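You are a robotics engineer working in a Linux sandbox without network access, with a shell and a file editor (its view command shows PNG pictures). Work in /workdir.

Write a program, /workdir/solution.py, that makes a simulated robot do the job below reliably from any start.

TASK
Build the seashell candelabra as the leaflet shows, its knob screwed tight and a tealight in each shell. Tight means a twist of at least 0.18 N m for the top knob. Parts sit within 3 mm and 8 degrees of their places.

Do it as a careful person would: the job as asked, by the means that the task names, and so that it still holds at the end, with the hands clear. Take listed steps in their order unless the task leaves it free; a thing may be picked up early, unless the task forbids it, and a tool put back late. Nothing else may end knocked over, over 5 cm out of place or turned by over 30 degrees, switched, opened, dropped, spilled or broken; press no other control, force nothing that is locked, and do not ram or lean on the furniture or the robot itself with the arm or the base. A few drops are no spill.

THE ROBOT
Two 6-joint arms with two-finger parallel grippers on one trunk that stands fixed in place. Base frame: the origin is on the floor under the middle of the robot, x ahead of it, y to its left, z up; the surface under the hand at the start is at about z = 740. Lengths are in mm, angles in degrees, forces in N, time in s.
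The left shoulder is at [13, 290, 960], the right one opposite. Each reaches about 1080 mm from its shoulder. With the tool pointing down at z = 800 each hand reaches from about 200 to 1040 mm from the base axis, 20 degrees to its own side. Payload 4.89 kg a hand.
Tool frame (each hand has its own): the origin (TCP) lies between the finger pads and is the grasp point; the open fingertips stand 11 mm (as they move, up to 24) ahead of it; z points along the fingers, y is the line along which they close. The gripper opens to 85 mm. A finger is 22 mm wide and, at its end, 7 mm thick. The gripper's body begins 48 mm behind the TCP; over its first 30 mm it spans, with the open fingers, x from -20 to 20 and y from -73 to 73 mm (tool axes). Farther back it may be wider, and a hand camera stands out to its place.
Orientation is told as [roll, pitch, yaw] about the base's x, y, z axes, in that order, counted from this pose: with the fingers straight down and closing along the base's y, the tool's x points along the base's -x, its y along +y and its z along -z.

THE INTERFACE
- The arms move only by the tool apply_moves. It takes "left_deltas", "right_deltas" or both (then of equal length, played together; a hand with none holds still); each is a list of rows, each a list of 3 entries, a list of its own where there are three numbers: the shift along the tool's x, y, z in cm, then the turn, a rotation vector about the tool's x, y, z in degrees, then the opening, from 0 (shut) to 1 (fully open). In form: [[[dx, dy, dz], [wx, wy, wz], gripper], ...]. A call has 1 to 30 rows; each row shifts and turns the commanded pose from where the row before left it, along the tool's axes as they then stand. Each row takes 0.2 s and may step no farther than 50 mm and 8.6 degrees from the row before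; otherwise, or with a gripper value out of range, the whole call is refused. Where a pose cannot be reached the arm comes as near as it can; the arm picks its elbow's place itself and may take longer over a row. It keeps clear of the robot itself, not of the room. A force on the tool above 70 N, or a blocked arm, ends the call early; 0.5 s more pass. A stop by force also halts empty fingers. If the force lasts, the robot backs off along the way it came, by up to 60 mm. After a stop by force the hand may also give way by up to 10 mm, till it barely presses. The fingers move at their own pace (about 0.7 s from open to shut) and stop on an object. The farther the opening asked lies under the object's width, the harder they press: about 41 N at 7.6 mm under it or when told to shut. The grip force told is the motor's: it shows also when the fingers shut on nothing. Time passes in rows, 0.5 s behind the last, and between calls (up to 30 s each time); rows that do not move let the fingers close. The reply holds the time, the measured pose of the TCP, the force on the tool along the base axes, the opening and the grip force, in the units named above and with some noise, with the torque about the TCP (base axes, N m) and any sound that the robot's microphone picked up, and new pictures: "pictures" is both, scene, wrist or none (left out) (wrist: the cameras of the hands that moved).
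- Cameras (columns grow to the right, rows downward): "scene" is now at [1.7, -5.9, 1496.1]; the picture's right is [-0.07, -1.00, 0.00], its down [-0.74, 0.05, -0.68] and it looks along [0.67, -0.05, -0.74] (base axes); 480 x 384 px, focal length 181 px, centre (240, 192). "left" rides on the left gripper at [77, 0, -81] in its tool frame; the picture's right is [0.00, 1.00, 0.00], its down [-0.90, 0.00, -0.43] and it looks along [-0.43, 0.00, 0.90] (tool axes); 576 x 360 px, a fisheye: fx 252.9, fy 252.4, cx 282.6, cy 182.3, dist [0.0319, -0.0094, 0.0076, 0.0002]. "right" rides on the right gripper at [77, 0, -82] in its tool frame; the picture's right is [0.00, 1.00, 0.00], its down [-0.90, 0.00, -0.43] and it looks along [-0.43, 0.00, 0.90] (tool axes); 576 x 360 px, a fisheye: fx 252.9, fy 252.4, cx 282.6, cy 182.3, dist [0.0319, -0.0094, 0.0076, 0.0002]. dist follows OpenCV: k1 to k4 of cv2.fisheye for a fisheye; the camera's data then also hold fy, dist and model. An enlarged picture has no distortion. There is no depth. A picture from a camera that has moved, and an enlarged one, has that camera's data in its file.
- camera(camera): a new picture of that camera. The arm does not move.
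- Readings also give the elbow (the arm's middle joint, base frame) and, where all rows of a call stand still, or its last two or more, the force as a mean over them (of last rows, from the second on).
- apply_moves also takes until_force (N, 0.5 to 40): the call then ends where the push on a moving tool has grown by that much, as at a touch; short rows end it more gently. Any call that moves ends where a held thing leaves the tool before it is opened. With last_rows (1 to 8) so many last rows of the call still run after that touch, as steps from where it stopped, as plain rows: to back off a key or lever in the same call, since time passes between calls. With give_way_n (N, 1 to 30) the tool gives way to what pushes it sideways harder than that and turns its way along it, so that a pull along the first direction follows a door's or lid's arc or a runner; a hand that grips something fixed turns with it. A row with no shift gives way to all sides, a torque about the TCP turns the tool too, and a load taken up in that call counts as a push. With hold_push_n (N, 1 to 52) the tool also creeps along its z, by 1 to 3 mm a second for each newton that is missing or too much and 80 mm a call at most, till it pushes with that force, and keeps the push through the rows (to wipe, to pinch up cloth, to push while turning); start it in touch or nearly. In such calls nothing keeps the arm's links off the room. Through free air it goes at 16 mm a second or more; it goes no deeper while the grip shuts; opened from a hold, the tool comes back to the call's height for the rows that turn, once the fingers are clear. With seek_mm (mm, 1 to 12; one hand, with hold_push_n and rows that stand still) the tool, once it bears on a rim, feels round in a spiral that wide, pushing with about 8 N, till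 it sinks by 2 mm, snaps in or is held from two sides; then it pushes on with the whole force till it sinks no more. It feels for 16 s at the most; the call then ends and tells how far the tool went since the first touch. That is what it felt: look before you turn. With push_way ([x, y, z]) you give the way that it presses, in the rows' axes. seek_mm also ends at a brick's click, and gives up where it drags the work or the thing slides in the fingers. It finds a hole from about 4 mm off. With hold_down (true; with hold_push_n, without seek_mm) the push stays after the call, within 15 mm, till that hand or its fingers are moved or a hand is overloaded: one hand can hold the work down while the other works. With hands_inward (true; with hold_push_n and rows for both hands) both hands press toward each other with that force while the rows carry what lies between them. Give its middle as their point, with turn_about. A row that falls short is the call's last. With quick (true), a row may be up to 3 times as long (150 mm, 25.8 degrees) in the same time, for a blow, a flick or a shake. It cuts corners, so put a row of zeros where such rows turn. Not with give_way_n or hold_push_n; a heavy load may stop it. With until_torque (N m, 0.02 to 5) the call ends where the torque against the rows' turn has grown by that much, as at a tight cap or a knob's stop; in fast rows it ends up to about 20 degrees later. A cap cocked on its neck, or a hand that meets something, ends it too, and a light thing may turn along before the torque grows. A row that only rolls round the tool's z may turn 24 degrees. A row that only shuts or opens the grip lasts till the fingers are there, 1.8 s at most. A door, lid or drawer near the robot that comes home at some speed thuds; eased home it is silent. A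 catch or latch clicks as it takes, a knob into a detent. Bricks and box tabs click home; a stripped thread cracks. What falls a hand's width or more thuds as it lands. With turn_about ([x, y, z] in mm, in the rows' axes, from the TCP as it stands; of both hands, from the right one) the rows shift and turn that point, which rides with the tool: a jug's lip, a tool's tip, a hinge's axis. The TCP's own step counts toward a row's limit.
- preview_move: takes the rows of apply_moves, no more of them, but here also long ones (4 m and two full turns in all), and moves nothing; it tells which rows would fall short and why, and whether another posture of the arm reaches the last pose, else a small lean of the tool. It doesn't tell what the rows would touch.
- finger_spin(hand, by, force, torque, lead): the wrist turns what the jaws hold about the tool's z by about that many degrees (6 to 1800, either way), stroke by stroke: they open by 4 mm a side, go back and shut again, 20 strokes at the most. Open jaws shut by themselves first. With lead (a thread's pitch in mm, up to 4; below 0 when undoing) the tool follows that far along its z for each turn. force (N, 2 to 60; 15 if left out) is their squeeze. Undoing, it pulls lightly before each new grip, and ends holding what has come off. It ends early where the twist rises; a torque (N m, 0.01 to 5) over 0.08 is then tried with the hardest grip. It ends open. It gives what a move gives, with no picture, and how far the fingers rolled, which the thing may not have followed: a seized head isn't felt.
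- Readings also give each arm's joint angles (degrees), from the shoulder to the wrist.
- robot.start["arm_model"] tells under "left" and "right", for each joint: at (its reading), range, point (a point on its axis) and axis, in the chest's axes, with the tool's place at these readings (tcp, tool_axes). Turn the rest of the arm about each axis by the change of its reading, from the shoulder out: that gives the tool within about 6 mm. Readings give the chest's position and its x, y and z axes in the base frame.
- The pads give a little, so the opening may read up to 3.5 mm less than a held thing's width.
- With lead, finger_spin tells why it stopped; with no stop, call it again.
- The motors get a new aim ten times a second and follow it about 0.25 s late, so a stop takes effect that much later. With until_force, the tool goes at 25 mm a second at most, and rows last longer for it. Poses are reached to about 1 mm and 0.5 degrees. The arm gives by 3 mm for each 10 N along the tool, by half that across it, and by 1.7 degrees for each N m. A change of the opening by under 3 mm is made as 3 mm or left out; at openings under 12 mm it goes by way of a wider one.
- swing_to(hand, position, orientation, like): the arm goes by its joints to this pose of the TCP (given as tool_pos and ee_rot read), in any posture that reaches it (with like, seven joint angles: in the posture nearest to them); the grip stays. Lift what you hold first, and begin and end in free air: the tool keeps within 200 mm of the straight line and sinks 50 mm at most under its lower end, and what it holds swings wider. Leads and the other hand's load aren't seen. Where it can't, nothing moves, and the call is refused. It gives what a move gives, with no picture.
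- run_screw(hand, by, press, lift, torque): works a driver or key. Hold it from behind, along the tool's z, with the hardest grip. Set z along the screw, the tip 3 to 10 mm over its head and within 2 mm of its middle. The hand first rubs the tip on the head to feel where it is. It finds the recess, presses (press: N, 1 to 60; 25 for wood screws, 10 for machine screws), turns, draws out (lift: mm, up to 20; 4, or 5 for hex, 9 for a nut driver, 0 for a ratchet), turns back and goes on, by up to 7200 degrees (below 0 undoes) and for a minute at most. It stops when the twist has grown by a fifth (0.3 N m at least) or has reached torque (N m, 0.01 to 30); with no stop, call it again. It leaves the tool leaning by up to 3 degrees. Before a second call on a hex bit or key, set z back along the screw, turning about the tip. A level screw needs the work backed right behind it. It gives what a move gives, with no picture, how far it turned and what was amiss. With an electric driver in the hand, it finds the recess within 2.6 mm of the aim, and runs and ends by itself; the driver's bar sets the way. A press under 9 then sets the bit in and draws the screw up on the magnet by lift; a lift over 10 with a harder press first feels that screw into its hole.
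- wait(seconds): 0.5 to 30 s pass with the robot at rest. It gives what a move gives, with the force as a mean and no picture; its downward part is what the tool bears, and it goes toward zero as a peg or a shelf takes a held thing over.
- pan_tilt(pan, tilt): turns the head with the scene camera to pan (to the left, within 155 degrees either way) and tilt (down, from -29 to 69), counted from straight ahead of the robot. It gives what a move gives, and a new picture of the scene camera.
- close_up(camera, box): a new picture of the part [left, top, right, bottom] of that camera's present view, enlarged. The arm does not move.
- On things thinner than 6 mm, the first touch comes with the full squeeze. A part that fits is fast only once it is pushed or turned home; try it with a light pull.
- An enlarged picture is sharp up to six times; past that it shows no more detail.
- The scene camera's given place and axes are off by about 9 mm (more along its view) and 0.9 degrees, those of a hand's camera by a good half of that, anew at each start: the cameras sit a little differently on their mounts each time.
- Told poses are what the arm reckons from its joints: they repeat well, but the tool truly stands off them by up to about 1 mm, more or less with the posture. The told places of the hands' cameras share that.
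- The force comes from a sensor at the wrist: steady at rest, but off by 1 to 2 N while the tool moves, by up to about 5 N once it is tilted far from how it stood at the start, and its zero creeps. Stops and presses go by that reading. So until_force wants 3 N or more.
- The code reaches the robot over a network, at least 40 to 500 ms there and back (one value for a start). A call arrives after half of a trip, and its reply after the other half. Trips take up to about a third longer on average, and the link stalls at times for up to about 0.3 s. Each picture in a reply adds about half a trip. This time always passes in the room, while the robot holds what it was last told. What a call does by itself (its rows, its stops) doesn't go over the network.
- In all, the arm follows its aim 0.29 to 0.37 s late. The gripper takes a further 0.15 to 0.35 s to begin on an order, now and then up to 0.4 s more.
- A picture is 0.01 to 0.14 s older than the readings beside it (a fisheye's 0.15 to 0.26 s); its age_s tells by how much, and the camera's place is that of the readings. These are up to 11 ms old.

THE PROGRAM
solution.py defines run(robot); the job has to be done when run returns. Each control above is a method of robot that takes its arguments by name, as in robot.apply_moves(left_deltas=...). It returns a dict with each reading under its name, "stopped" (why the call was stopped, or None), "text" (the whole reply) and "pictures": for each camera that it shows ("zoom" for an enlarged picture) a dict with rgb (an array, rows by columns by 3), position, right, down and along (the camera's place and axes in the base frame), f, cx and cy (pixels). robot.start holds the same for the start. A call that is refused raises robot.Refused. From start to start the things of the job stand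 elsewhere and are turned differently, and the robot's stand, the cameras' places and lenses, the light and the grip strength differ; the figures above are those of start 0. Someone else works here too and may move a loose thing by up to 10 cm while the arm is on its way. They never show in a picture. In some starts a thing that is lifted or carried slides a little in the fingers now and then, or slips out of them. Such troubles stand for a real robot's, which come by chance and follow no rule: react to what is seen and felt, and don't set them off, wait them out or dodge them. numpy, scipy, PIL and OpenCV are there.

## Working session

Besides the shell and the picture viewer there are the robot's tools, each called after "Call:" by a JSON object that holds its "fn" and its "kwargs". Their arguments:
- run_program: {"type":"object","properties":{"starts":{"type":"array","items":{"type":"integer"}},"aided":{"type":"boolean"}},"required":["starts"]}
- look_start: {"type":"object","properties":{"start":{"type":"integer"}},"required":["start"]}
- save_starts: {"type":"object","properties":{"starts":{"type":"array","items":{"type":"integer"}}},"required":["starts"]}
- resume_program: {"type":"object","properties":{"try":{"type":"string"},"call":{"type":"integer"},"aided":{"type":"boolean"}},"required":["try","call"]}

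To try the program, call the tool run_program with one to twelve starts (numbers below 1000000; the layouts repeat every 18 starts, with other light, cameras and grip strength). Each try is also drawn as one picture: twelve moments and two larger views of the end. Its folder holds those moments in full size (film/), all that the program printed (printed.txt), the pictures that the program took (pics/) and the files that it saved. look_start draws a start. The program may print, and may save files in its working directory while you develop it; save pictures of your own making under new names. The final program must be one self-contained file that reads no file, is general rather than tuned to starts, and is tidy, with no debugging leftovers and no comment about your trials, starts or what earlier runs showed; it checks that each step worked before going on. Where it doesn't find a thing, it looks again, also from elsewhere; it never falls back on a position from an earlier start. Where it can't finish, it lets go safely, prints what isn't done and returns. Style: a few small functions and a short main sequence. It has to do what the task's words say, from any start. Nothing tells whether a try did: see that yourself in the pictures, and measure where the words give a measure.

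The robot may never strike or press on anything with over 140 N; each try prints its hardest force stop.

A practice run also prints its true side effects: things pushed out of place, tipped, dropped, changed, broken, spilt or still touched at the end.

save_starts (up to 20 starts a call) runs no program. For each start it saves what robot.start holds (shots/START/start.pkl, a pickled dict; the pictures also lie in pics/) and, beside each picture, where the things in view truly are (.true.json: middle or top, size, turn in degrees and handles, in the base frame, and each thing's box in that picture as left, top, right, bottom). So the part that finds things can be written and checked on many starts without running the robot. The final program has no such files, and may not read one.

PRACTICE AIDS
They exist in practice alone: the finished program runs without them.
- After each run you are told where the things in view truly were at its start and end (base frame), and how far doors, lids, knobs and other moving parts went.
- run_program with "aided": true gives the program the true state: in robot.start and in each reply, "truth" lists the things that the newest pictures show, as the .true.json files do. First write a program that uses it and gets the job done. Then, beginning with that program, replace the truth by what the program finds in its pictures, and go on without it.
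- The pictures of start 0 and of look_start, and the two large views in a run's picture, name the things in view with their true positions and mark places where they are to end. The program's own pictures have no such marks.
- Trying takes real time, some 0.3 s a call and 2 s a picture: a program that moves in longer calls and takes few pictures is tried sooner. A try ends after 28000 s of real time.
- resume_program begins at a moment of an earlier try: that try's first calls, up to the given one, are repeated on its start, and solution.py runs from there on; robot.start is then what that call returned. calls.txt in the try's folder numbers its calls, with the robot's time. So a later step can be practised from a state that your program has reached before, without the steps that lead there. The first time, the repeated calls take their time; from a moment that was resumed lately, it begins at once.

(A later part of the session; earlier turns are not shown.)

```bash
cd /workdir && cat src/a_geom.py src/b_models.py
```

```text
from collections import namedtuple
from copy import copy

import cv2
import numpy as np
from scipy import ndimage
from scipy.spatial import ConvexHull
from scipy.spatial.distance import cdist
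from scipy.spatial.transform import Rotation

# ---------------------------------------------------------------- frames (4 x 4, mm and degrees)

UP = np.array([0.0, 0.0, 1.0])


def frame(pos=(0, 0, 0), yaw=0.0, pitch=0.0, roll=0.0):
    cy, cp, cr = np.cos(np.radians([yaw, pitch, roll]))
    sy, sp, sr = np.sin(np.radians([yaw, pitch, roll]))
    return np.array([[cy * cp, cy * sp * sr - sy * cr, cy * sp * cr + sy * sr, pos[0]],
                     [sy * cp, sy * sp * sr + cy * cr, sy * sp * cr - cy * sr, pos[1]],
                     [-sp, cp * sr, cp * cr, pos[2]],
                     [0, 0, 0, 1.0]])


def nudge(v):
    """The frame of a shift v[:3] and a rotation vector v[3:]."""
    T = frame(v[:3])
    T[:3, :3] = cv2.Rodrigues(np.radians(np.asarray(v[3:], float)))[0]
    return T


def inv(T):
    return np.linalg.inv(T)


def carry(T, pts):
    return np.asarray(pts, float) @ T[:3, :3].T + T[:3, 3]


def shifted(T, by):
    return frame(by) @ T


def yaw_of(T):
    return np.degrees(np.arctan2(T[1, 0], T[0, 0]))


def lean_of(T):
    return np.degrees(np.arccos(np.clip(T[2, 2], -1, 1)))


def wrap(angle, period=360.0):
    return (angle + period / 2) % period - period / 2


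def heading(yaw):
    return np.array([np.cos(np.radians(yaw)), np.sin(np.radians(yaw)), 0.0])


def tool_frame(pos, yaw=0.0, tilt=0.0):
    """Fingers down, then tilted so that they point along `yaw`, the camera trailing below."""
    return frame(pos, yaw, 180 - tilt)


def tool_angles(T):
    yaw = np.degrees(np.arctan2(-T[0, 1], T[1, 1]))
    return yaw, np.degrees(np.arctan2(T[:3, 2] @ heading(yaw), -T[2, 2]))


def norm(v):
    return np.linalg.norm(v, axis=-1)


# ---------------------------------------------------------------- shapes

def ring(radius, z, x=0.0, n=36):
    a = np.arange(n) * 2 * np.pi / n
    return np.c_[x + radius * np.cos(a), radius * np.sin(a), np.full(n, z)]


def square(half, z):
    return np.array([[half, half, z], [-half, half, z], [-half, -half, z], [half, -half, z]])


class Solid:
    """The convex hull of some points. Pictures show its contour, and creases of over `crease` degrees."""

    def __init__(self, *pts, drawn=True, crease=50):
        pts = np.vstack(pts).astype(float)
        hull = ConvexHull(pts)
        self.middle = (pts.min(axis=0) + pts.max(axis=0)) / 2
        self.radius = norm(pts - self.middle).max()
        self.planes = np.unique(hull.equations.round(5), axis=0)
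        edges = [(*np.delete(s, k), i, j) for i, s in enumerate(hull.simplices)
                 for k, j in enumerate(hull.neighbors[i]) if j > i]
        a, b, i, j = np.array(edges).T
        bend = np.sum(hull.equations[i, :3] * hull.equations[j, :3], axis=1)
        keep = (bend < 0.9999) & drawn
        self.ends = np.stack([pts[a], pts[b]], axis=1)[keep]
        self.sides = np.stack([hull.equations[i], hull.equations[j]], axis=1)[keep]
        self.sharp = bend[keep] < np.cos(np.radians(crease))

    def moved(self, T):
        solid, back = copy(self), inv(T)
        solid.ends, solid.sides, solid.planes = carry(T, self.ends), self.sides @ back, self.planes @ back
        return solid

    def edges(self, eye):
        facing = self.sides @ np.append(eye, 1) > 0
        return self.ends[(facing[:, 0] != facing[:, 1]) | (facing[:, 0] & self.sharp)]

    def hides(self, eye, pts, slack=0.1):
        """Which sight lines from the eye to the points pass through the solid."""
        start = self.planes @ np.append(eye, 1) + slack
        rate = (pts - eye) @ self.planes[:, :3].T + 1e-12
        t = -start / rate
        enter = np.where(rate < 0, t, 0).max(axis=1)
        leave = np.where(rate > 0, t, 1).min(axis=1)
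        return np.maximum(enter, 0) < np.minimum(leave, 1)


def block(x, y, z, **kw):
    return Solid([[a, b, c] for a in x for b in y for c in z], **kw)


def turned(*profile, x=0.0, **kw):
    return Solid(*[ring(r, z, x) for r, z in profile], **kw)


def loop(pts):
    return np.stack([pts, np.roll(pts, -1, axis=0)], axis=1)


def spread(ends, spacing):
    """Evenly spaced points on line pieces, and the pieces' directions there."""
    along = ends[:, 1] - ends[:, 0]
    length = norm(along)
    total = np.cumsum(length)
    at = np.arange(spacing / 2, total[-1], spacing)
    k = np.searchsorted(total, at)
    return ends[k, 1] - along[k] * ((total[k] - at) / length[k])[:, None], along[k] / length[k, None]


class Shape:
    """Convex solids, and further lines that show on them. Edges under `floor` do not show."""

    def __init__(self, solids, lines=(), floor=-1):
        self.solids, self.lines, self.floor = solids, list(lines), floor

    def at(self, T):
        return [(T, solid) for solid in self.solids]

    def outline(self, eye, spacing, floor):
        """Points and directions of the edges that an eye sees."""
        edges = [s.edges(eye) for s in self.solids]
        edges = [ends[ends[..., 2].max(axis=1) > max(floor, self.floor)] for ends in edges]
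        pts, along = spread(np.vstack(edges + self.lines), spacing)
        seen = pts[:, 2] > self.floor
        for s in self.solids:
            seen[seen] = ~s.hides(eye, pts[seen])
        return pts[seen], along[seen]


def joined(shape, others):
    """The shape with others, each (shape, frame), fixed to it."""
    return Shape(shape.solids + [solid.moved(T) for other, T in others for solid in other.solids],
                 shape.lines + [carry(T, line) for other, T in others for line in other.lines], shape.floor)


def grid(*axes):
    return np.stack(np.meshgrid(*axes, indexing="ij"), axis=-1).reshape(-1, len(axes)).astype(float)


def around(reach, step):
    """Level shifts of up to `reach` each way."""
    ticks = np.arange(-reach, reach + 1e-6, step)
    return grid(ticks, ticks, [0])


# ---------------------------------------------------------------- the hand's shape (tool frame)

def finger_tip(opening):
    return np.sqrt(57.15 ** 2 - (opening / 2 - 6.3) ** 2) - 33


def finger_shapes(opening):
    """The shape of the two pads, and solids for all that the fingers hide from the hand's camera."""
    tip, half, pads, seams, rest = finger_tip(opening), opening / 2, [], [], []
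    profile = [(10.9, -37.5), (10.9, -4.6), (9.5, -1.4), (6.3, 0)]
    for s in (1, -1):
        pads.append(Solid([[e * x, s * (half + y), tip + z] for x, z in profile for e in (1, -1) for y in (0.1, 6.7)],
                          crease=180))
        seams.append(grid([10.9], [s * (half + 1.6)], [tip - 5, tip - 37])[None])
        rest.append(Solid(grid([-8, 8], s * (half + np.array([6.7, 13])), [tip - 5]),
                          grid([-15, 15], s * (half + np.array([9, 24])), [tip - 37]), drawn=False))
        rest.append(Solid(grid([-15, 15], s * (half + np.array([0, 32])), [tip - 37.5]),
                          grid([-20, 20], [s * 8, s * 73], [-70]), drawn=False))
    return Shape(pads, seams, floor=tip - 36), pads + rest + [block((-37, 37), (-37, 37), (-80, -52), drawn=False)]


# ---------------------------------------------------------------- the parts (z = 0 is their underside)

TABLE = 740.0
PLATE_TOP, POST_TOP = 22, 173
BASE = Shape([Solid(square(74.8, 2), square(74.8, 20.4), square(73.5, PLATE_TOP), crease=180),
              Solid(square(4.95, PLATE_TOP), square(4.95, 154.9), square(2.9, 159.3), crease=20),
              turned((2.85, 159.3), (2.85, 171.6), (1.9, 172.6), crease=180)], floor=3)

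BEAD = Shape([turned((12.4, 0), (13.9, 4.5), (14.5, 10), (13.9, 15.5), (12.4, 20), crease=180)], [loop(ring(7.6, 19.95))])

HALF_ARM = 42.5
ARM = Shape([block((-57.5, -27.5), (-15, 15), (0, 15)), block((-28.5, 33.5), (-8, 8), (2, 14), crease=180),
             turned((13.5, 0), (13.5, 15), x=HALF_ARM),
             turned((3.5, 15), (3.5, 22), (2.5, 23), x=HALF_ARM, crease=180)],
            [loop(square(5.5, 15) - [HALF_ARM, 0, 0])])
PEG = Shape([turned((13.5, 0), (13.5, 15), x=HALF_ARM), ARM.solids[3]])

KNOB = Shape([turned((11, 0), (11, 12), crease=180),
              turned((14.8, 12), (14.8, 24), (12.5, 27.5), (7, 30.2), (1, 31), crease=180)])

HALF_RIM = np.array([[30.3, 0, 20], [28.2, 5.6, 18.1], [27.9, 11.5, 19.8], [23.9, 16, 18.2], [21, 21, 19.4],
                     [15.9, 23.8, 18.4], [11.1, 26.9, 19.4], [5.6, 28.1, 18.7], [0, 28.5, 18.7], [-5.6, 28, 19.1],
                     [-10.7, 25.9, 18.6], [-15.7, 23.5, 19], [-19.7, 19.7, 18.8], [-24.2, 14, 19],
                     [-24.3, 10.1, 17.9], [-24.4, 4.9, 16.7], [-24.5, 0, 16.4]])
RIM = np.vstack([HALF_RIM, (HALF_RIM * [1, -1, 1])[-2:0:-1]])
SHELL = Shape([turned((11, 0), (11, 9), drawn=False), turned((14, 9), (24, 16), drawn=False)], [loop(RIM)])
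BOWL = np.array([[x, y, 13 + (x * x + y * y) / 143] for x, y, _ in around(21, 1.5) if np.hypot(x, y) < 22])
GROWTH = (BOWL + [24, 0, 0]) * [1, 1, 0] / norm((BOWL + [24, 0, 0])[:, :2])[:, None]

TEALIGHT = Shape([turned((19, 0), (19, 14), drawn=False)], [loop(ring(17.5, 15.2))])

HALF_TABLE = np.array([389, 553])
TABLE_TOP = Shape([], [loop(square(1, 0) * [*HALF_TABLE, 0])])
BOARD = np.array([[0, -214, 0], [0, 214, 0], [146, 214, 258], [146, -214, 258]], float)
LEAFLET = Shape([Solid(BOARD, BOARD + [1, 0, 0], BOARD * [1, 1, 0], drawn=False)], [loop(BOARD)])


def thinned(pts, spacing):
    return pts[np.unique(np.round(pts / spacing), axis=0, return_index=True)[1]]


BASE_CLOUD = np.vstack([around(75, 12.5) + PLATE_TOP * UP, grid([-5, 5], [-5, 5], np.arange(25, 160, 8)), ring(3, 173, n=4)])
LEAFLET_CLOUD = np.vstack([np.linspace(*BOARD[:2], 25) + up for up in np.linspace([-8, 0, 0], [140, 0, 266], 18)]) * [1, 1.03, 1]


Hold = namedtuple("Hold", "x yaw width cost")


class Kind:
    """A kind of part: how it looks and how it is held.

    tint is its colour against the table's (log red/green, log blue/green), spots are where that shows, and
    a match of `sure` counts as seen. The jaws take it `level` above its underside, at one of the holds
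    (a round part has only a width), and are told to shut to `squeeze`.
    """

    def __init__(self, name, shape, tint, spots, level, holds, squeeze=0, sure=0.5):
        self.name, self.shape, self.tint, self.spots = name, shape, np.array(tint), spots
        self.level, self.squeeze, self.sure, self.round = level, squeeze, sure, np.isscalar(holds)
        self.holds = [Hold(0, yaw, holds, 0) for yaw in range(0, 360, 15)] if self.round else holds
        ends = np.vstack([s.ends for s in shape.solids] + shape.lines)
        self.cloud = thinned(np.vstack([spread(ends, 2)[0], spots]), 6)


def both_ways(*holds):
    return [Hold(x, yaw + side, width, cost) for x, yaw, width, cost in holds for side in (0, 180)]


ARM_HOLDS = both_ways((-7, 0, 16, 0), (8, 0, 16, 1.5), (HALF_ARM, 20, 27, 50), (HALF_ARM, -20, 27, 50))
SHELL_HOLDS = both_ways((0, 0, 57, 0), (3, 90, 55, 2), *[(0, yaw, 57, abs(yaw) / 10) for yaw in (-40, -20, 20, 40)])
SHELL_SPOTS = np.vstack([ring(12, 14, n=8), RIM * [0.82, 0.82, 0.92]])
WHITE = (0.04, -0.1)

BEADS = Kind("bead", BEAD, (-0.63, 0.02), ring(10.5, 20, n=16), 10, 29)
ARMS = Kind("arm", ARM, (0.2, -0.18), grid(np.arange(-30, 35, 8), [-4, 4], [14]), 9.5, ARM_HOLDS, sure=0.45)
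KNOBS = Kind("knob", KNOB, (0.2, -0.8), np.vstack([ring(5, 30.5, n=6), ring(11, 28, n=12)]), 14, 29.6)
TEALIGHTS = Kind("tealight", TEALIGHT, WHITE, ring(11, 15, n=16), 15, 38, squeeze=35)
PEGS = Kind("arm", PEG, ARMS.tint, ring(9, 15, HALF_ARM, 12), 9.5, 27, sure=0.4)
POST = Kind("base", BASE, WHITE, square(40, PLATE_TOP), 140, both_ways((0, 0, 10, 0), (0, 90, 10, 0)))
SHELLS = [Kind(f"{colour} shell", SHELL, tint, SHELL_SPOTS, 17, SHELL_HOLDS, squeeze=48, sure=sure)
          for colour, tint, sure in (("purple", (0.21, 0.36), 0.5), ("orange", (0.33, -0.51), 0.5),
                                     ("pink", (0.31, 0.04), 0.5), ("white", WHITE, 0.3))]


# ---------------------------------------------------------------- the leaflet's steps (in the base's frame)

Part = namedtuple("Part", "kind T")
Step = namedtuple("Step", "kind seat drop support")


def leaflet_steps():
    """Each part with its seat, how far it slides down into it, and the earlier step that carries it."""
    stack, shells, lights = [], [], []
    for i, shell in enumerate(SHELLS):
        foot = frame([0, 0, PLATE_TOP + 35 * i], 180 + 90 * i)
        stack += [Step(BEADS, foot, POST_TOP - foot[2, 3], None),
                  Step(ARMS, foot @ frame([HALF_ARM, 0, 20]), POST_TOP - foot[2, 3] - 20, None)]
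        shells.append(Step(shell, foot @ frame([2 * HALF_ARM, 0, 35]), 8, 2 * i + 1))
        lights.append(Step(TEALIGHTS, foot @ frame([2 * HALF_ARM, 0, 48]), 7, 9 + i))
    return stack + [Step(KNOBS, frame([0, 0, PLATE_TOP + 140]), POST_TOP - PLATE_TOP - 140, None)] + shells + lights


STEPS = leaflet_steps()
```

```bash
cd /workdir && cat src/c_view.py src/d_plan.py
```

```text
# ---------------------------------------------------------------- pictures and edge fitting

FAINTEST_EDGE = 0.012


def slopes(image):
    image = cv2.GaussianBlur(image, (0, 0), 0.9)
    return [cv2.Sobel(image, -1, *d, scale=1 / 8) for d in ((1, 0), (0, 1))]


def told_pose(pic):
    T = frame(pic["position"])
    T[:3, :3] = Rotation.from_matrix(np.column_stack([pic["right"], pic["down"], pic["along"]])).as_matrix()
    return T


class View:
    """An undistorted picture, and the camera's frame."""

    def __init__(self, pic, pose):
        self.f, self.centre = pic["f"], np.array([pic["cx"], pic["cy"]]) - 0.5
        self.rgb, self.size = pic["rgb"], np.array(pic["rgb"].shape[1::-1])
        self.pose, self.cover, self.ground = pose, [], np.zeros(2)
        level = self.rgb.astype(np.float32) + 12
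        self.log, self.slope, self.maps = np.log(level), slopes(level), {}
        self.level, self.smooth = cv2.GaussianBlur(level, (0, 0), 4), cv2.blur(self.log, (3, 3))

    def project(self, pts, pose=None):
        q = carry(inv(self.pose if pose is None else pose), pts)
        return self.centre + self.f * q[..., :2] / np.maximum(q[..., 2:], 1e-3)

    def inside(self, px):
        return np.all((px >= 2) & (px < self.size - 3), axis=-1)

    def sees(self, pts):
        seen, eye = self.inside(self.project(pts)), self.pose[:3, 3]
        if not self.cover or not seen.any():
            return seen
        middle = pts.mean(axis=0)
        way = (middle - eye) / norm(middle - eye)
        aside = norm(np.cross(self.balls[:, :3] - eye, way)) - self.balls[:, 3]
        for k in np.flatnonzero(aside < norm(pts - middle).max()):
            back, solid = inv(self.cover[k][0]), self.cover[k][1]
            seen[seen] = ~solid.hides(carry(back, eye), carry(back, pts[seen]))
        return seen

    def behind(self, cover):
        """The same picture with further things, each (frame, solid), that may stand in the way."""
        view = copy(self)
        view.cover = self.cover + cover
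        view.balls = np.array([[*carry(F, solid.middle), solid.radius] for F, solid in view.cover])
        return view

    def px_per_mm(self, point):
        return self.f / max(carry(inv(self.pose), point)[2], 1)

    def edges(self, shape, T, spacing):
        """The shape's visible edge points (in its own frame), their pixels, normals and share of all."""
        pts, along = shape.outline(carry(inv(T), self.pose[:3, 3]), spacing, TABLE + 1 - T[2, 3])
        seen = self.sees(carry(T, pts))
        pts, along = pts[seen], along[seen]
        px = self.project(carry(T, pts))
        tangent = self.project(carry(T, pts + 0.1 * along)) - px
        return pts, px, tangent[:, ::-1] * [1, -1] / (norm(tangent)[:, None] + 1e-9), seen.sum() / max(len(seen), 1)

    def clarity(self, shrink):
        """For eight directions, how clear an edge lies at or next to each pixel of the shrunk picture."""
        if shrink not in self.maps:
            gx, gy = slopes(cv2.resize(self.log, None, fx=1 / shrink, fy=1 / shrink, interpolation=cv2.INTER_AREA))
            g = np.array([norm(gx * np.cos(a) + gy * np.sin(a)) for a in np.arange(8) * np.pi / 8], np.float32)
            g = np.maximum(g - 1.5 * np.roll(g, 4, axis=0) - 0.004, 0)
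            self.maps[shrink] = np.array([cv2.GaussianBlur(m / (m + 0.02), (0, 0), 0.7) for m in g])
        return self.maps[shrink]

    def match(self, shape, T, shifts=np.zeros((1, 3)), grain=1.0):
        """How well (0 to 1) the shape lies on edges at each of the shifts, to about `grain` mm."""
        pts, _, normal, share = self.edges(shape, T, 2.5 * grain)
        if len(pts) == 0:
            return np.zeros(len(shifts))
        shrink = 1.4 ** max(round(np.log(grain * self.px_per_mm(T[:3, 3])) / np.log(1.4)), 0)
        maps = self.clarity(shrink)
        px = ((self.project(carry(T, pts) + shifts[:, None]) + 0.5) / shrink).astype(int)
        way = np.round(np.arctan2(normal[:, 1], normal[:, 0]) * 8 / np.pi).astype(int) % 8
        hits = maps[way, np.clip(px[..., 1], 0, maps.shape[1] - 1), np.clip(px[..., 0], 0, maps.shape[2] - 1)]
        return hits.mean(axis=1) * min(share / 0.5, 1)

    def search(self, shape, T, shifts, turns=(0,), grain=1.0, weigh=lambda T, shifts: 1):
        """The best match among shifts and turns about the frame's z, and its frame."""
        frames = [T @ frame(yaw=a) for a in turns]
        scores = np.array([self.match(shape, F, shifts, grain) * weigh(F, shifts) for F in frames])
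        i, k = np.unravel_index(scores.argmax(), scores.shape)
        return scores[i, k], shifted(frames[i], shifts[k])

    def colours(self, pts, shifts=np.zeros((1, 3))):
        """Brightness (log green) and tint (log red/green, blue/green) of the points in sight, at each shift."""
        px = np.clip(self.project(pts[self.sees(pts)] + shifts[:, None]).round().astype(int), 0, self.size - 1)
        colour = self.smooth[px[..., 1], px[..., 0]]
        return colour[..., 1], colour[..., ::2] - colour[..., 1:2]

    def banding(self, pts, across, width):
        """How much (-1 to 1) soft bands about `width` mm wide show at the points, lying across these directions."""
        if "bands" not in self.maps:
            blur = width * self.px_per_mm(pts[0])
            soft = cv2.GaussianBlur(self.log[..., 1], (0, 0), blur)
            self.maps["bands"] = soft - cv2.GaussianBlur(soft, (0, 0), 3 * blur)
        px = self.project(pts + 0.5 * width * np.array([across, -across, np.cross(UP, across), np.cross(across, UP)]))
        a, b, c, d = cv2.remap(self.maps["bands"], px.astype(np.float32), None, cv2.INTER_LINEAR)
        energy = (a - b) ** 2 + (c - d) ** 2
        return np.mean(((a - b) ** 2 - (c - d) ** 2) / (energy + 0.3 * np.median(energy) + 1e-8))

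    def snap(self, px, normal, reach):
        """For each pixel, the offset along its normal to the best edge within reach, and if there is one."""
        if len(px) == 0:
            return np.zeros(0), np.zeros(0, bool)
        t = np.arange(-np.ceil(reach) - 1, np.ceil(reach) + 1.1, 0.5)
        line = (px[:, None] + t[:, None] * normal[:, None]).astype(np.float32)
        gx, gy, level = (cv2.remap(g, line[..., 0], line[..., 1], cv2.INTER_LINEAR) for g in (*self.slope, self.level))
        g = norm((gx * normal[:, :1, None] + gy * normal[:, 1:, None]) / level.mean(axis=1, keepdims=True))
        g = ndimage.gaussian_filter1d(g, 1.0, axis=1)
        a, b, c = g[:, :-2], g[:, 1:-1], g[:, 2:]
        worth = np.where((b >= a) & (b > c) & (b > FAINTEST_EDGE), np.sqrt(b), 0) * np.exp(-(t[1:-1] / reach) ** 2)
        rows, k = np.arange(len(px)), worth.argmax(axis=1)
        a, b, c = a[rows, k], b[rows, k], c[rows, k]
        return t[k + 1] + 0.25 * (a - c) / np.minimum(a - 2 * b + c, -1e-9), worth[rows, k] > 0


def fit_edges(items, prior, reaches, x0=None, spacing=1.5):
    """Fits parameters so that shapes lie on the pictures' edges.

    items(x) lists (view, camera pose, shape, frame); prior is how far each parameter may stray;
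    reaches are the search widths in mm. Returns the parameters and the share of edges that match.
    """
    prior = np.asarray(prior, float)
    x = np.zeros(len(prior)) if x0 is None else np.array(x0, float)
    for reach in reaches:
        marks, widths, total = [], [], 0
        for view, pose, shape, T in items(x):
            view.pose = pose
            pts, px, normal, _ = view.edges(shape, T, spacing)
            width = max(reach * view.px_per_mm(T[:3, 3]), 1.5)
            offset, found = view.snap(px, normal, width)
            marks.append((pts[found], (px + offset[:, None] * normal)[found], normal[found]))
            widths.append(np.full(found.sum(), width))
            total += len(pts)
        widths = np.concatenate(widths)

        def misses(x):
            return np.concatenate([np.sum((view.project(carry(T, pts), pose) - px) * normal, axis=1)
                                   for (view, pose, _, T), (pts, px, normal) in zip(items(x), marks)]) / widths

        miss = misses(x)
        J = np.column_stack([(misses(x + d) - miss) / 0.01 for d in 0.01 * np.eye(len(x))])
        step = np.zeros(len(x))
        for scale in (1.0, 0.6, 0.4, 0.3, 0.3):
            w = 1 / (scale ** 2 + (miss + J @ step) ** 2)
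            step = -np.linalg.solve(J.T * w @ J + np.diag(prior ** -2), J.T * w @ miss + x / prior ** 2)
        x = x + step
    return x, np.sum(np.abs(miss + J @ step) < 0.6) / max(total, 20)


# ---------------------------------------------------------------- what the arms can reach without touching anything

class Trouble(Exception):
    """A step that did not work."""


LEAST_ROOM = 4.0
JAW_PLAY = 16


def arm_posture(sign, T):
    """The arm's azimuth, its spare reach and spheres (x, y, z, r) along it; None where it cannot take the pose."""
    foot = np.array([60, 420 * sign, 960])
    wrist = T[:3, 3] - 242 * T[:3, 2] - foot
    if norm(wrist[:2]) < 250:
        return None
    azimuth = np.degrees(np.arctan2(wrist[1], wrist[0]) + sign * np.arcsin(134 / norm(wrist[:2])))
    inward = heading(azimuth - 90 * sign)
    axis = sign * np.cross(inward, T[:3, 2])
    axis /= norm(axis)
    end = wrist - 100 * axis - 134 * inward
    span = norm(end)
    if span > 813 or T[:3, 0] @ axis > np.cos(np.radians(11)):
        return None
    rise = np.arctan2(end[2], end @ heading(azimuth)) + np.arccos((425 ** 2 + span ** 2 - 392 ** 2) / (850 * span))
    elbow = 425 * (np.cos(rise) * heading(azimuth) + np.sin(rise) * UP)
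    t = np.linspace(0, 1, 5)[:, None]
    centres = np.vstack([t * elbow + 138 * inward, elbow + t * (end - elbow) + 7 * inward,
                         end + (147 * t - 13) * inward, wrist + (120 * t - 100) * axis])
    return azimuth, 813 - span, np.c_[foot + centres, [58] * 6 + [44] * 14]


def home_pose(sign):
    return tool_frame([400, 300 * sign, 1230])


def azimuth_to(sign, point):
    return np.degrees(np.arctan2(point[1] - 420 * sign, point[0] - 60))


def between(sign, A, B, step=45, turn=7.5):
    """Poses that lead from A to B, turning the way that the wrist can."""
    ends = []
    for T in (A, B):
        posture, (yaw, tilt) = arm_posture(sign, T), tool_angles(T)
        azimuth = posture[0] if posture else azimuth_to(sign, T[:3, 3])
        ends.append(np.r_[T[:3, 3], azimuth + wrap(yaw - azimuth), tilt])
    change = ends[1] - ends[0]
    count = int(max(norm(change[:3]) / step, norm(change[3:]) / turn)) + 1
    return [tool_frame(p[:3], *p[3:]) for p in np.linspace(*ends, count + 1)[1:]]


def raised(sign, T, height):
    """The pose at this height or higher, drawn back toward the arm's foot as far as its reach requires."""
    T = shifted(T, max(height - T[2, 3], 0) * UP)
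    for _ in range(25):
        if arm_posture(sign, T) is None:
            T = shifted(T, -10 * heading(azimuth_to(sign, T[:3, 3])))
    return T


HAND_CORNERS = np.vstack([grid([-20, 20], [-73, 73], [-48, -78]), grid([-55, 40], [-42, 42], [-78, -180]),
                          grid([97], [-16, 16], [-79, -115])])


def hand_boxes(width):
    """Boxes (low corner, high corner) that fill the tool's +y half."""
    tip, half = finger_tip(width), width / 2
    return np.array([[[-11, half, tip - 18], [11, half + 12, tip - 2]], [[-16, half - 3, -48], [16, half + 28, tip - 18]],
                     [[-20, -9, -78], [20, half + 45, -48]], [[-55, -9, -290], [40, 42, -78]],
                     [[40, -9, -115], [97, 16, -79]]])


def box_distance(pts, low, high):
    return norm(np.maximum(np.maximum(low - pts, pts - high), 0))


class Space:
    """The free space for one hand while the other is parked, given points on all that it must not touch."""

    def __init__(self, sign, table, pts):
        parked = home_pose(-sign)
        hand = np.c_[carry(parked, grid([0], [0], [-20, -100, -180])), [70] * 3]
        self.sign, self.pts, self.other = sign, pts, np.vstack([hand, arm_posture(-sign, parked)[2]])
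        self.low = np.array([-np.inf, table[1, 3] - 558, TABLE + 5])
        self.high = np.array([table[0, 3] + 385, table[1, 3] + 650, np.inf])

    def gaps(self, T, width, load=None):
        """How far the pieces of arm, hand and load (points in the tool's frame) are from anything."""
        posture = arm_posture(self.sign, T)
        if posture is None:
            return np.array([-1])
        centres, radii, boxes = posture[2][:, :3], posture[2][:, 3], hand_boxes(width)
        hull = carry(T, HAND_CORNERS)
        gaps = [(centres[5:] - radii[5:, None] - self.low).min(), (self.high - centres - radii[:, None]).min(),
                (hull - self.low).min(), (self.high - hull).min(),
                (cdist(centres, self.other[:, :3]) - radii[:, None] - self.other[:, 3]).min() - 15,
                (cdist(hull, self.other[:, :3]) - self.other[:, 3]).min() - 30,
                (cdist(centres[7:], self.pts) - radii[7:, None]).min() - 10]
        near = carry(inv(T), self.pts)
        near = near[norm(near - [0, 0, -110]) < 220]
        if len(near) and load is not None:
            gaps.append(box_distance(near, load.min(axis=0), load.max(axis=0)).min())
        if len(near):
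            near[:, 1] = np.abs(near[:, 1])
            gaps.extend(box_distance(near[:, None], boxes[:, 0], boxes[:, 1]).min(axis=0))
        return np.array(gaps)

    def route(self, A, B, width, load=None):
        """Poses for a free way from A to B."""
        least = min(*self.gaps(A, width, load), *self.gaps(B, width, load), 15) - 1
        for height in TABLE + np.array([0, 160, 245, 300, 350]):
            height = max(height, min(A[2, 3], B[2, 3]))
            for via in ([], [tool_frame([520, 150 * self.sign, height])]):
                stops = [A, raised(self.sign, A, height), *via, raised(self.sign, B, height), B]
                legs = [leg for leg in zip(stops, stops[1:]) if not np.allclose(*leg)]
                if all(self.gaps(T, width, load).min() >= least for leg in legs for T in between(self.sign, *leg, 15, 6)):
                    return [T for leg in legs for T in between(self.sign, *leg)]
        raise Trouble("there is no free way for the arm")


def grip_frame(kind, hold, tilt):
    """The tool's frame in the part's, with the pads' lowest corner on the part's sides."""
    contact = np.array([7 * np.sin(np.radians(tilt)), 0, finger_tip(hold.width) - 5.6])
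    return tool_frame([hold.x, 0, kind.level], hold.yaw, tilt) @ frame(-contact)


def strain(space, tool, width, rise):
    """How awkward it is to come down to this pose from `rise` above it; infinite if it cannot be done."""
    cramp = 0
    for height in (rise, 0, rise / 3):
        gaps = space.gaps(shifted(tool, height * UP), width + JAW_PLAY)
        if gaps.min() < LEAST_ROOM:
            return np.inf
        cramp = max(cramp, np.sum(np.maximum(16 - gaps, 0) ** 2) / 25)
    spare = arm_posture(space.sign, shifted(tool, rise * UP))[1]
    yaw, tilt = tool_angles(tool)
    return cramp + max(40 - spare, 0) / 15 + abs(yaw) / 150 + (tilt / 20 if tilt > 0 else -tilt / 8)


Grip = namedtuple("Grip", "cost hand hold tilt tool")


def grips(spaces, kind, T, rise, tilts=(0, 20, 30, 40, -20, -35)):
    """The ways to hold a part at T, the easiest first; `tool` is the tool's frame in the part's."""
    tools = [(hold, tilt, grip_frame(kind, hold, tilt)) for tilt in tilts for hold in kind.holds]
    found = [Grip(hold.cost + strain(space, T @ tool, hold.width, rise), hand, hold, tilt, tool)
             for hand, space in spaces.items() for hold, tilt, tool in tools]
    return sorted((grip for grip in found if grip.cost < np.inf), key=lambda grip: grip.cost)


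def best_pair(kind, picks, places):
    """The easiest pick that one of the places can follow without a new grip, and their cost."""
    pairs = [(a.cost + b.cost, a) for a in picks for b in places
             if (a.hand, a.tilt) == (b.hand, b.tilt) and (kind.round or a.hold == b.hold)]
    return min(pairs, key=lambda pair: pair[0], default=(np.inf, None))
```

```bash
cd /workdir && cat src/e_hand.py src/f_find.py
```

```text
# ---------------------------------------------------------------- a hand: moving, gripping, feeling, looking

class Hand:
    """One arm. `load` is the Part in its jaws (in the tool's frame), `hover` the free pose that it came down from."""

    def __init__(self, robot, side):
        self.robot, self.side, self.sign = robot, side, 1 if side == "left" else -1
        self.read(robot.start)
        pic = robot.start["pictures"][side]
        self.mount = inv(self.pose) @ told_pose(pic)
        self.f, self.centre, self.size = pic["f"], np.array([pic["cx"], pic["cy"]]), pic["rgb"].shape[1::-1]
        self.asked, self.grip, self.load, self.hover = 85, None, None, self.pose
        self.home, self.ground = home_pose(self.sign), np.zeros(2)

    def read(self, reply):
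        side = self.side
        self.pose = frame(reply[f"{side}_tool_pos"], *reply[f"{side}_ee_rot"][::-1]) @ frame(pitch=180)
        self.force = np.array(reply.get(f"{side}_mean force", reply[f"{side}_force"]))
        self.opening = reply[f"{side}_opening"]
        return reply["stopped"]

    def play(self, steps, still, **options):
        """Runs steps (frames, each in the one before) and then rows at rest; returns why it stopped, if it did."""
        rows = [[(D[:3, 3] / 10).tolist(), Rotation.from_matrix(D[:3, :3]).as_rotvec(degrees=True).tolist(), self.asked / 85]
                for D in list(steps) + [np.eye(4)] * still]
        for first in range(0, len(rows), 30):
            stopped = self.read(self.robot.apply_moves(**{f"{self.side}_deltas": rows[first:first + 30]}, **options))
            if stopped:
                return stopped

    def follow(self, poses, **options):
        stopped = self.play([inv(A) @ B for A, B in zip([self.pose] + poses, poses)], 2, **options)
        if stopped or norm(self.pose[:3, 3] - poses[-1][:3, 3]) > 6:
            raise Trouble(f"the {self.side} hand did not arrive: {stopped or 'out of reach'}")

    def go(self, T, step=45, **options):
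        self.follow(between(self.sign, self.pose, T, step), **options)

    def shift(self, by, step=45, **options):
        """Shifts the commanded pose along the base's axes; returns why it stopped, if it did."""
        count = int(norm(np.asarray(by)) / step) + 1
        return self.play([frame(self.pose[:3, :3].T @ by / count)] * count, 3, **options)

    def rise(self):
        """Goes straight back up to the height that it came down from."""
        if self.hover[2, 3] > self.pose[2, 3] + 2:
            stopped = self.shift((self.hover[2, 3] - self.pose[2, 3]) * UP, step=20)
            if stopped:
                raise Trouble(f"the {self.side} hand was stopped on its way up: {stopped}")

    def jaws(self, width):
        self.asked = float(np.clip(width, 0, 85))
        self.play([], 3)

    def holds(self):
        return -4.5 < self.opening - self.grip.hold.width < 2

    def look(self, pts):
        """An enlarged picture that takes in these points."""
        q = carry(inv(self.pose @ self.mount), pts)
        off = norm(q[:, :2])[:, None] + 1e-6
        px = self.centre + self.f * np.arctan2(off, q[:, 2:]) * q[:, :2] / off
        side = np.clip(np.ptp(px, axis=0).max() + 16, 100, 340)
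        corner = np.clip((px.min(axis=0) + px.max(axis=0) - side) / 2, 0, np.array(self.size) - side)
        box = [int(v) for v in (*corner, *(corner.astype(int) + side))]
        pic = self.robot.close_up(camera=self.side, box=box)["pictures"]["zoom"]
        pads, fingers = finger_shapes(self.opening)
        view = View(pic, self.pose @ self.mount).behind([(self.pose, solid) for solid in fingers])
        view.tool, view.pads, view.ground = self.pose, pads, self.ground
        return view


# ---------------------------------------------------------------- finding things in pictures

def table_tint(view, near):
    """The table's tint near this point or, where little of it shows, as the camera saw it before."""
    tint = view.colours(around(120, 12) + [*near[:2], TABLE])[1][0]
    return np.median(tint, axis=0) if len(tint) > 30 else view.ground


def likeness(kind, tint):
    """How well (0 to 1) tints suit the kind; glare pales them."""
    pale = 0.35 if norm(kind.tint) > 0.2 else 0
    shade = np.clip(tint @ kind.tint / (kind.tint @ kind.tint), pale, 1.4)[..., None] * kind.tint
    return np.exp(-(norm(tint - shade) / (0.08 + 0.2 * norm(shade))) ** 2)


def search_part(view, kind, T, shifts, turns, grain, ground, evenly_lit=False):
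    """The best place of a part near T, by its edges and its colour."""
    def suits(T, shifts):
        light, tint = view.colours(carry(T, kind.spots), shifts)
        if light.size == 0:
            return 0
        lit = np.mean(light > np.percentile(light, 70, axis=1, keepdims=True) - 0.5, axis=1) if evenly_lit else 1
        return np.sqrt(likeness(kind, tint - ground).mean(axis=1)) * lit ** 2

    return view.search(kind.shape, T, shifts, turns, grain, suits)


def spot_parts(view, kind, cells):
    """Candidates (score, kind, frame) for a part lying in one of these 40 mm cells of the table."""
    found, long, shell = [], kind.shape is ARM, kind.shape is SHELL
    for cell, ground in cells:
        light, tint = view.colours(cell + around(28, 4) + 15 * UP)
        if np.sum(likeness(kind, tint - ground) > 0.6) < 12 or np.ptp(light) < 0.2:
            continue
        grain = 3 if long else 1.8
        score, T = search_part(view, kind, frame(cell), around(21, grain), range(0, 360, 8 if long else 360),
                               grain, ground, shell)
        if score > 0.25:
            turns = (0,) if kind.round else range(-6, 7, 2) if long else range(0, 360, 10)
            found.append((*search_part(view, kind, T, around(4, 1), turns, 1.2, ground, shell), kind))
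    return found


def overlap(a, b):
    return cdist(a[:, :2], b[:, :2]).min() < 6


def fit_level(view, shape, T, reaches, turns=True):
    """The frame near T, at the same height and upright, that suits the picture's edges best."""
    def moved(x):
        return T @ frame([x[0], x[1], 0], x[2])

    return moved(fit_edges(lambda x: [(view, view.pose, shape, moved(x))], [2, 2, 2 if turns else 1e-3], reaches)[0])


def locate(view, kind, T, reach, turns=range(-8, 9, 2)):
    """A score and the exact frame of an upright part that lies within `reach` mm of T, at one of these turns.

    A shell's rim fits at every rib, so its growth rings help to tell which way it points.
    """
    ground = table_tint(view, T[:3, 3])
    found = [search_part(view, kind, T, around(reach, 1), [turn], 0.8, ground) for turn in ([0] if kind.round else turns)]
    found = [search_part(view, kind, T, around(1, 0.5), [0], 0.5, ground) for _, T in found]
    worth = np.array([score for score, _ in found])
    if kind.shape is SHELL:
        rings = np.array([view.banding(carry(T, BOWL), GROWTH @ T[:3, :3].T, 1.5) for _, T in found])
        worth += 0.3 * rings / max(rings.max(), 0.1)
    score, T = found[worth.argmax()]
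    return score, fit_level(view, kind.shape, T, (1.2, 0.8, 0.7, 0.7), not kind.round)


def locate_base(view, shape, T, reach):
    _, T = view.search(shape, T, around(reach, 1.5), np.arange(-4, 5, 1), 1.5)
    T = fit_level(view, shape, T, (2, 1.5, 1, 0.7, 0.7))
    return view.match(shape, T, grain=1.2)[0], T


def locate_load(view, load):
    """A score and the frame, in the tool's, of a part that may have slid between the pads."""
    shape, pivot = load.kind.shape, frame([0, 0, 18])

    def slid(x):
        return shifted(pivot @ frame(pitch=x[2]) @ inv(pivot) @ load.T, [x[0], 0, x[1]])

    ticks, pitches = np.arange(-10, 10.1, 1), np.arange(-15, 16, 3)
    shifts = grid(ticks, [0], ticks)
    scores = np.array([view.match(shape, view.tool @ slid([0, 0, a]), shifts @ view.tool[:3, :3].T, 0.8) for a in pitches])
    i, k = np.unravel_index((scores - 0.006 * norm(shifts) - 0.004 * np.abs(pitches)[:, None]).argmax(), scores.shape)
    start = np.array([shifts[k, 0], shifts[k, 2], pitches[i]])
    x, _ = fit_edges(lambda x: [(view, view.pose, shape, view.tool @ slid(start + x))],
                     [0.5, 0.5, 0.1 if load.kind.round else 1], (1.2, 0.8, 0.6, 0.6))
    before, after = (view.match(shape, view.tool @ T, grain=0.8)[0] for T in (load.T, slid(start + x)))
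    DEV['load'] = before, after, slid(start + x)
    return (after, slid(start + x)) if after > before + 0.1 else (before, load.T)


def fit_mount(views, mount, base):
    """The camera's true place on the hand and the base's frame, from pictures that show pads and base."""
    shifts = grid(np.arange(-20, 21, 2), np.arange(-16, 17, 2), np.arange(-24, 25, 2))
    score = sum(v.match(v.pads, v.tool, shifts @ v.tool[:3, :3].T, 1.2) for v in views)
    mount = shifted(mount, -shifts[score.argmax()])
    x, _ = fit_edges(lambda x: [(v, v.tool @ mount @ nudge(x), v.pads, v.tool) for v in views],
                     [3, 3, 3, 0.1, 0.1, 0.1], (1.5, 1, 0.7))
    mount = mount @ nudge(x)
    _, base = views[0].search(BASE, base, around(55, 2.5), np.arange(-8, 9, 2), 2.5)

    def items(x):
        return [(v, v.tool @ mount @ nudge(x[:6]), shape, T) for v in views
                for shape, T in ((v.pads, v.tool), (BASE, base @ frame([x[6], x[7], 0], x[8])))]

    x, share = fit_edges(items, [3, 3, 3, 0.3, 0.3, 0.3, 5, 5, 3], (5, 4, 3, 2, 1.5, 1, 1, 0.7, 0.7))
    if share < 0.7:
        raise Trouble("the hand's camera does not show the base where it was")
    return mount @ nudge(x[:6]), base @ frame([x[6], x[7], 0], x[8])
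```

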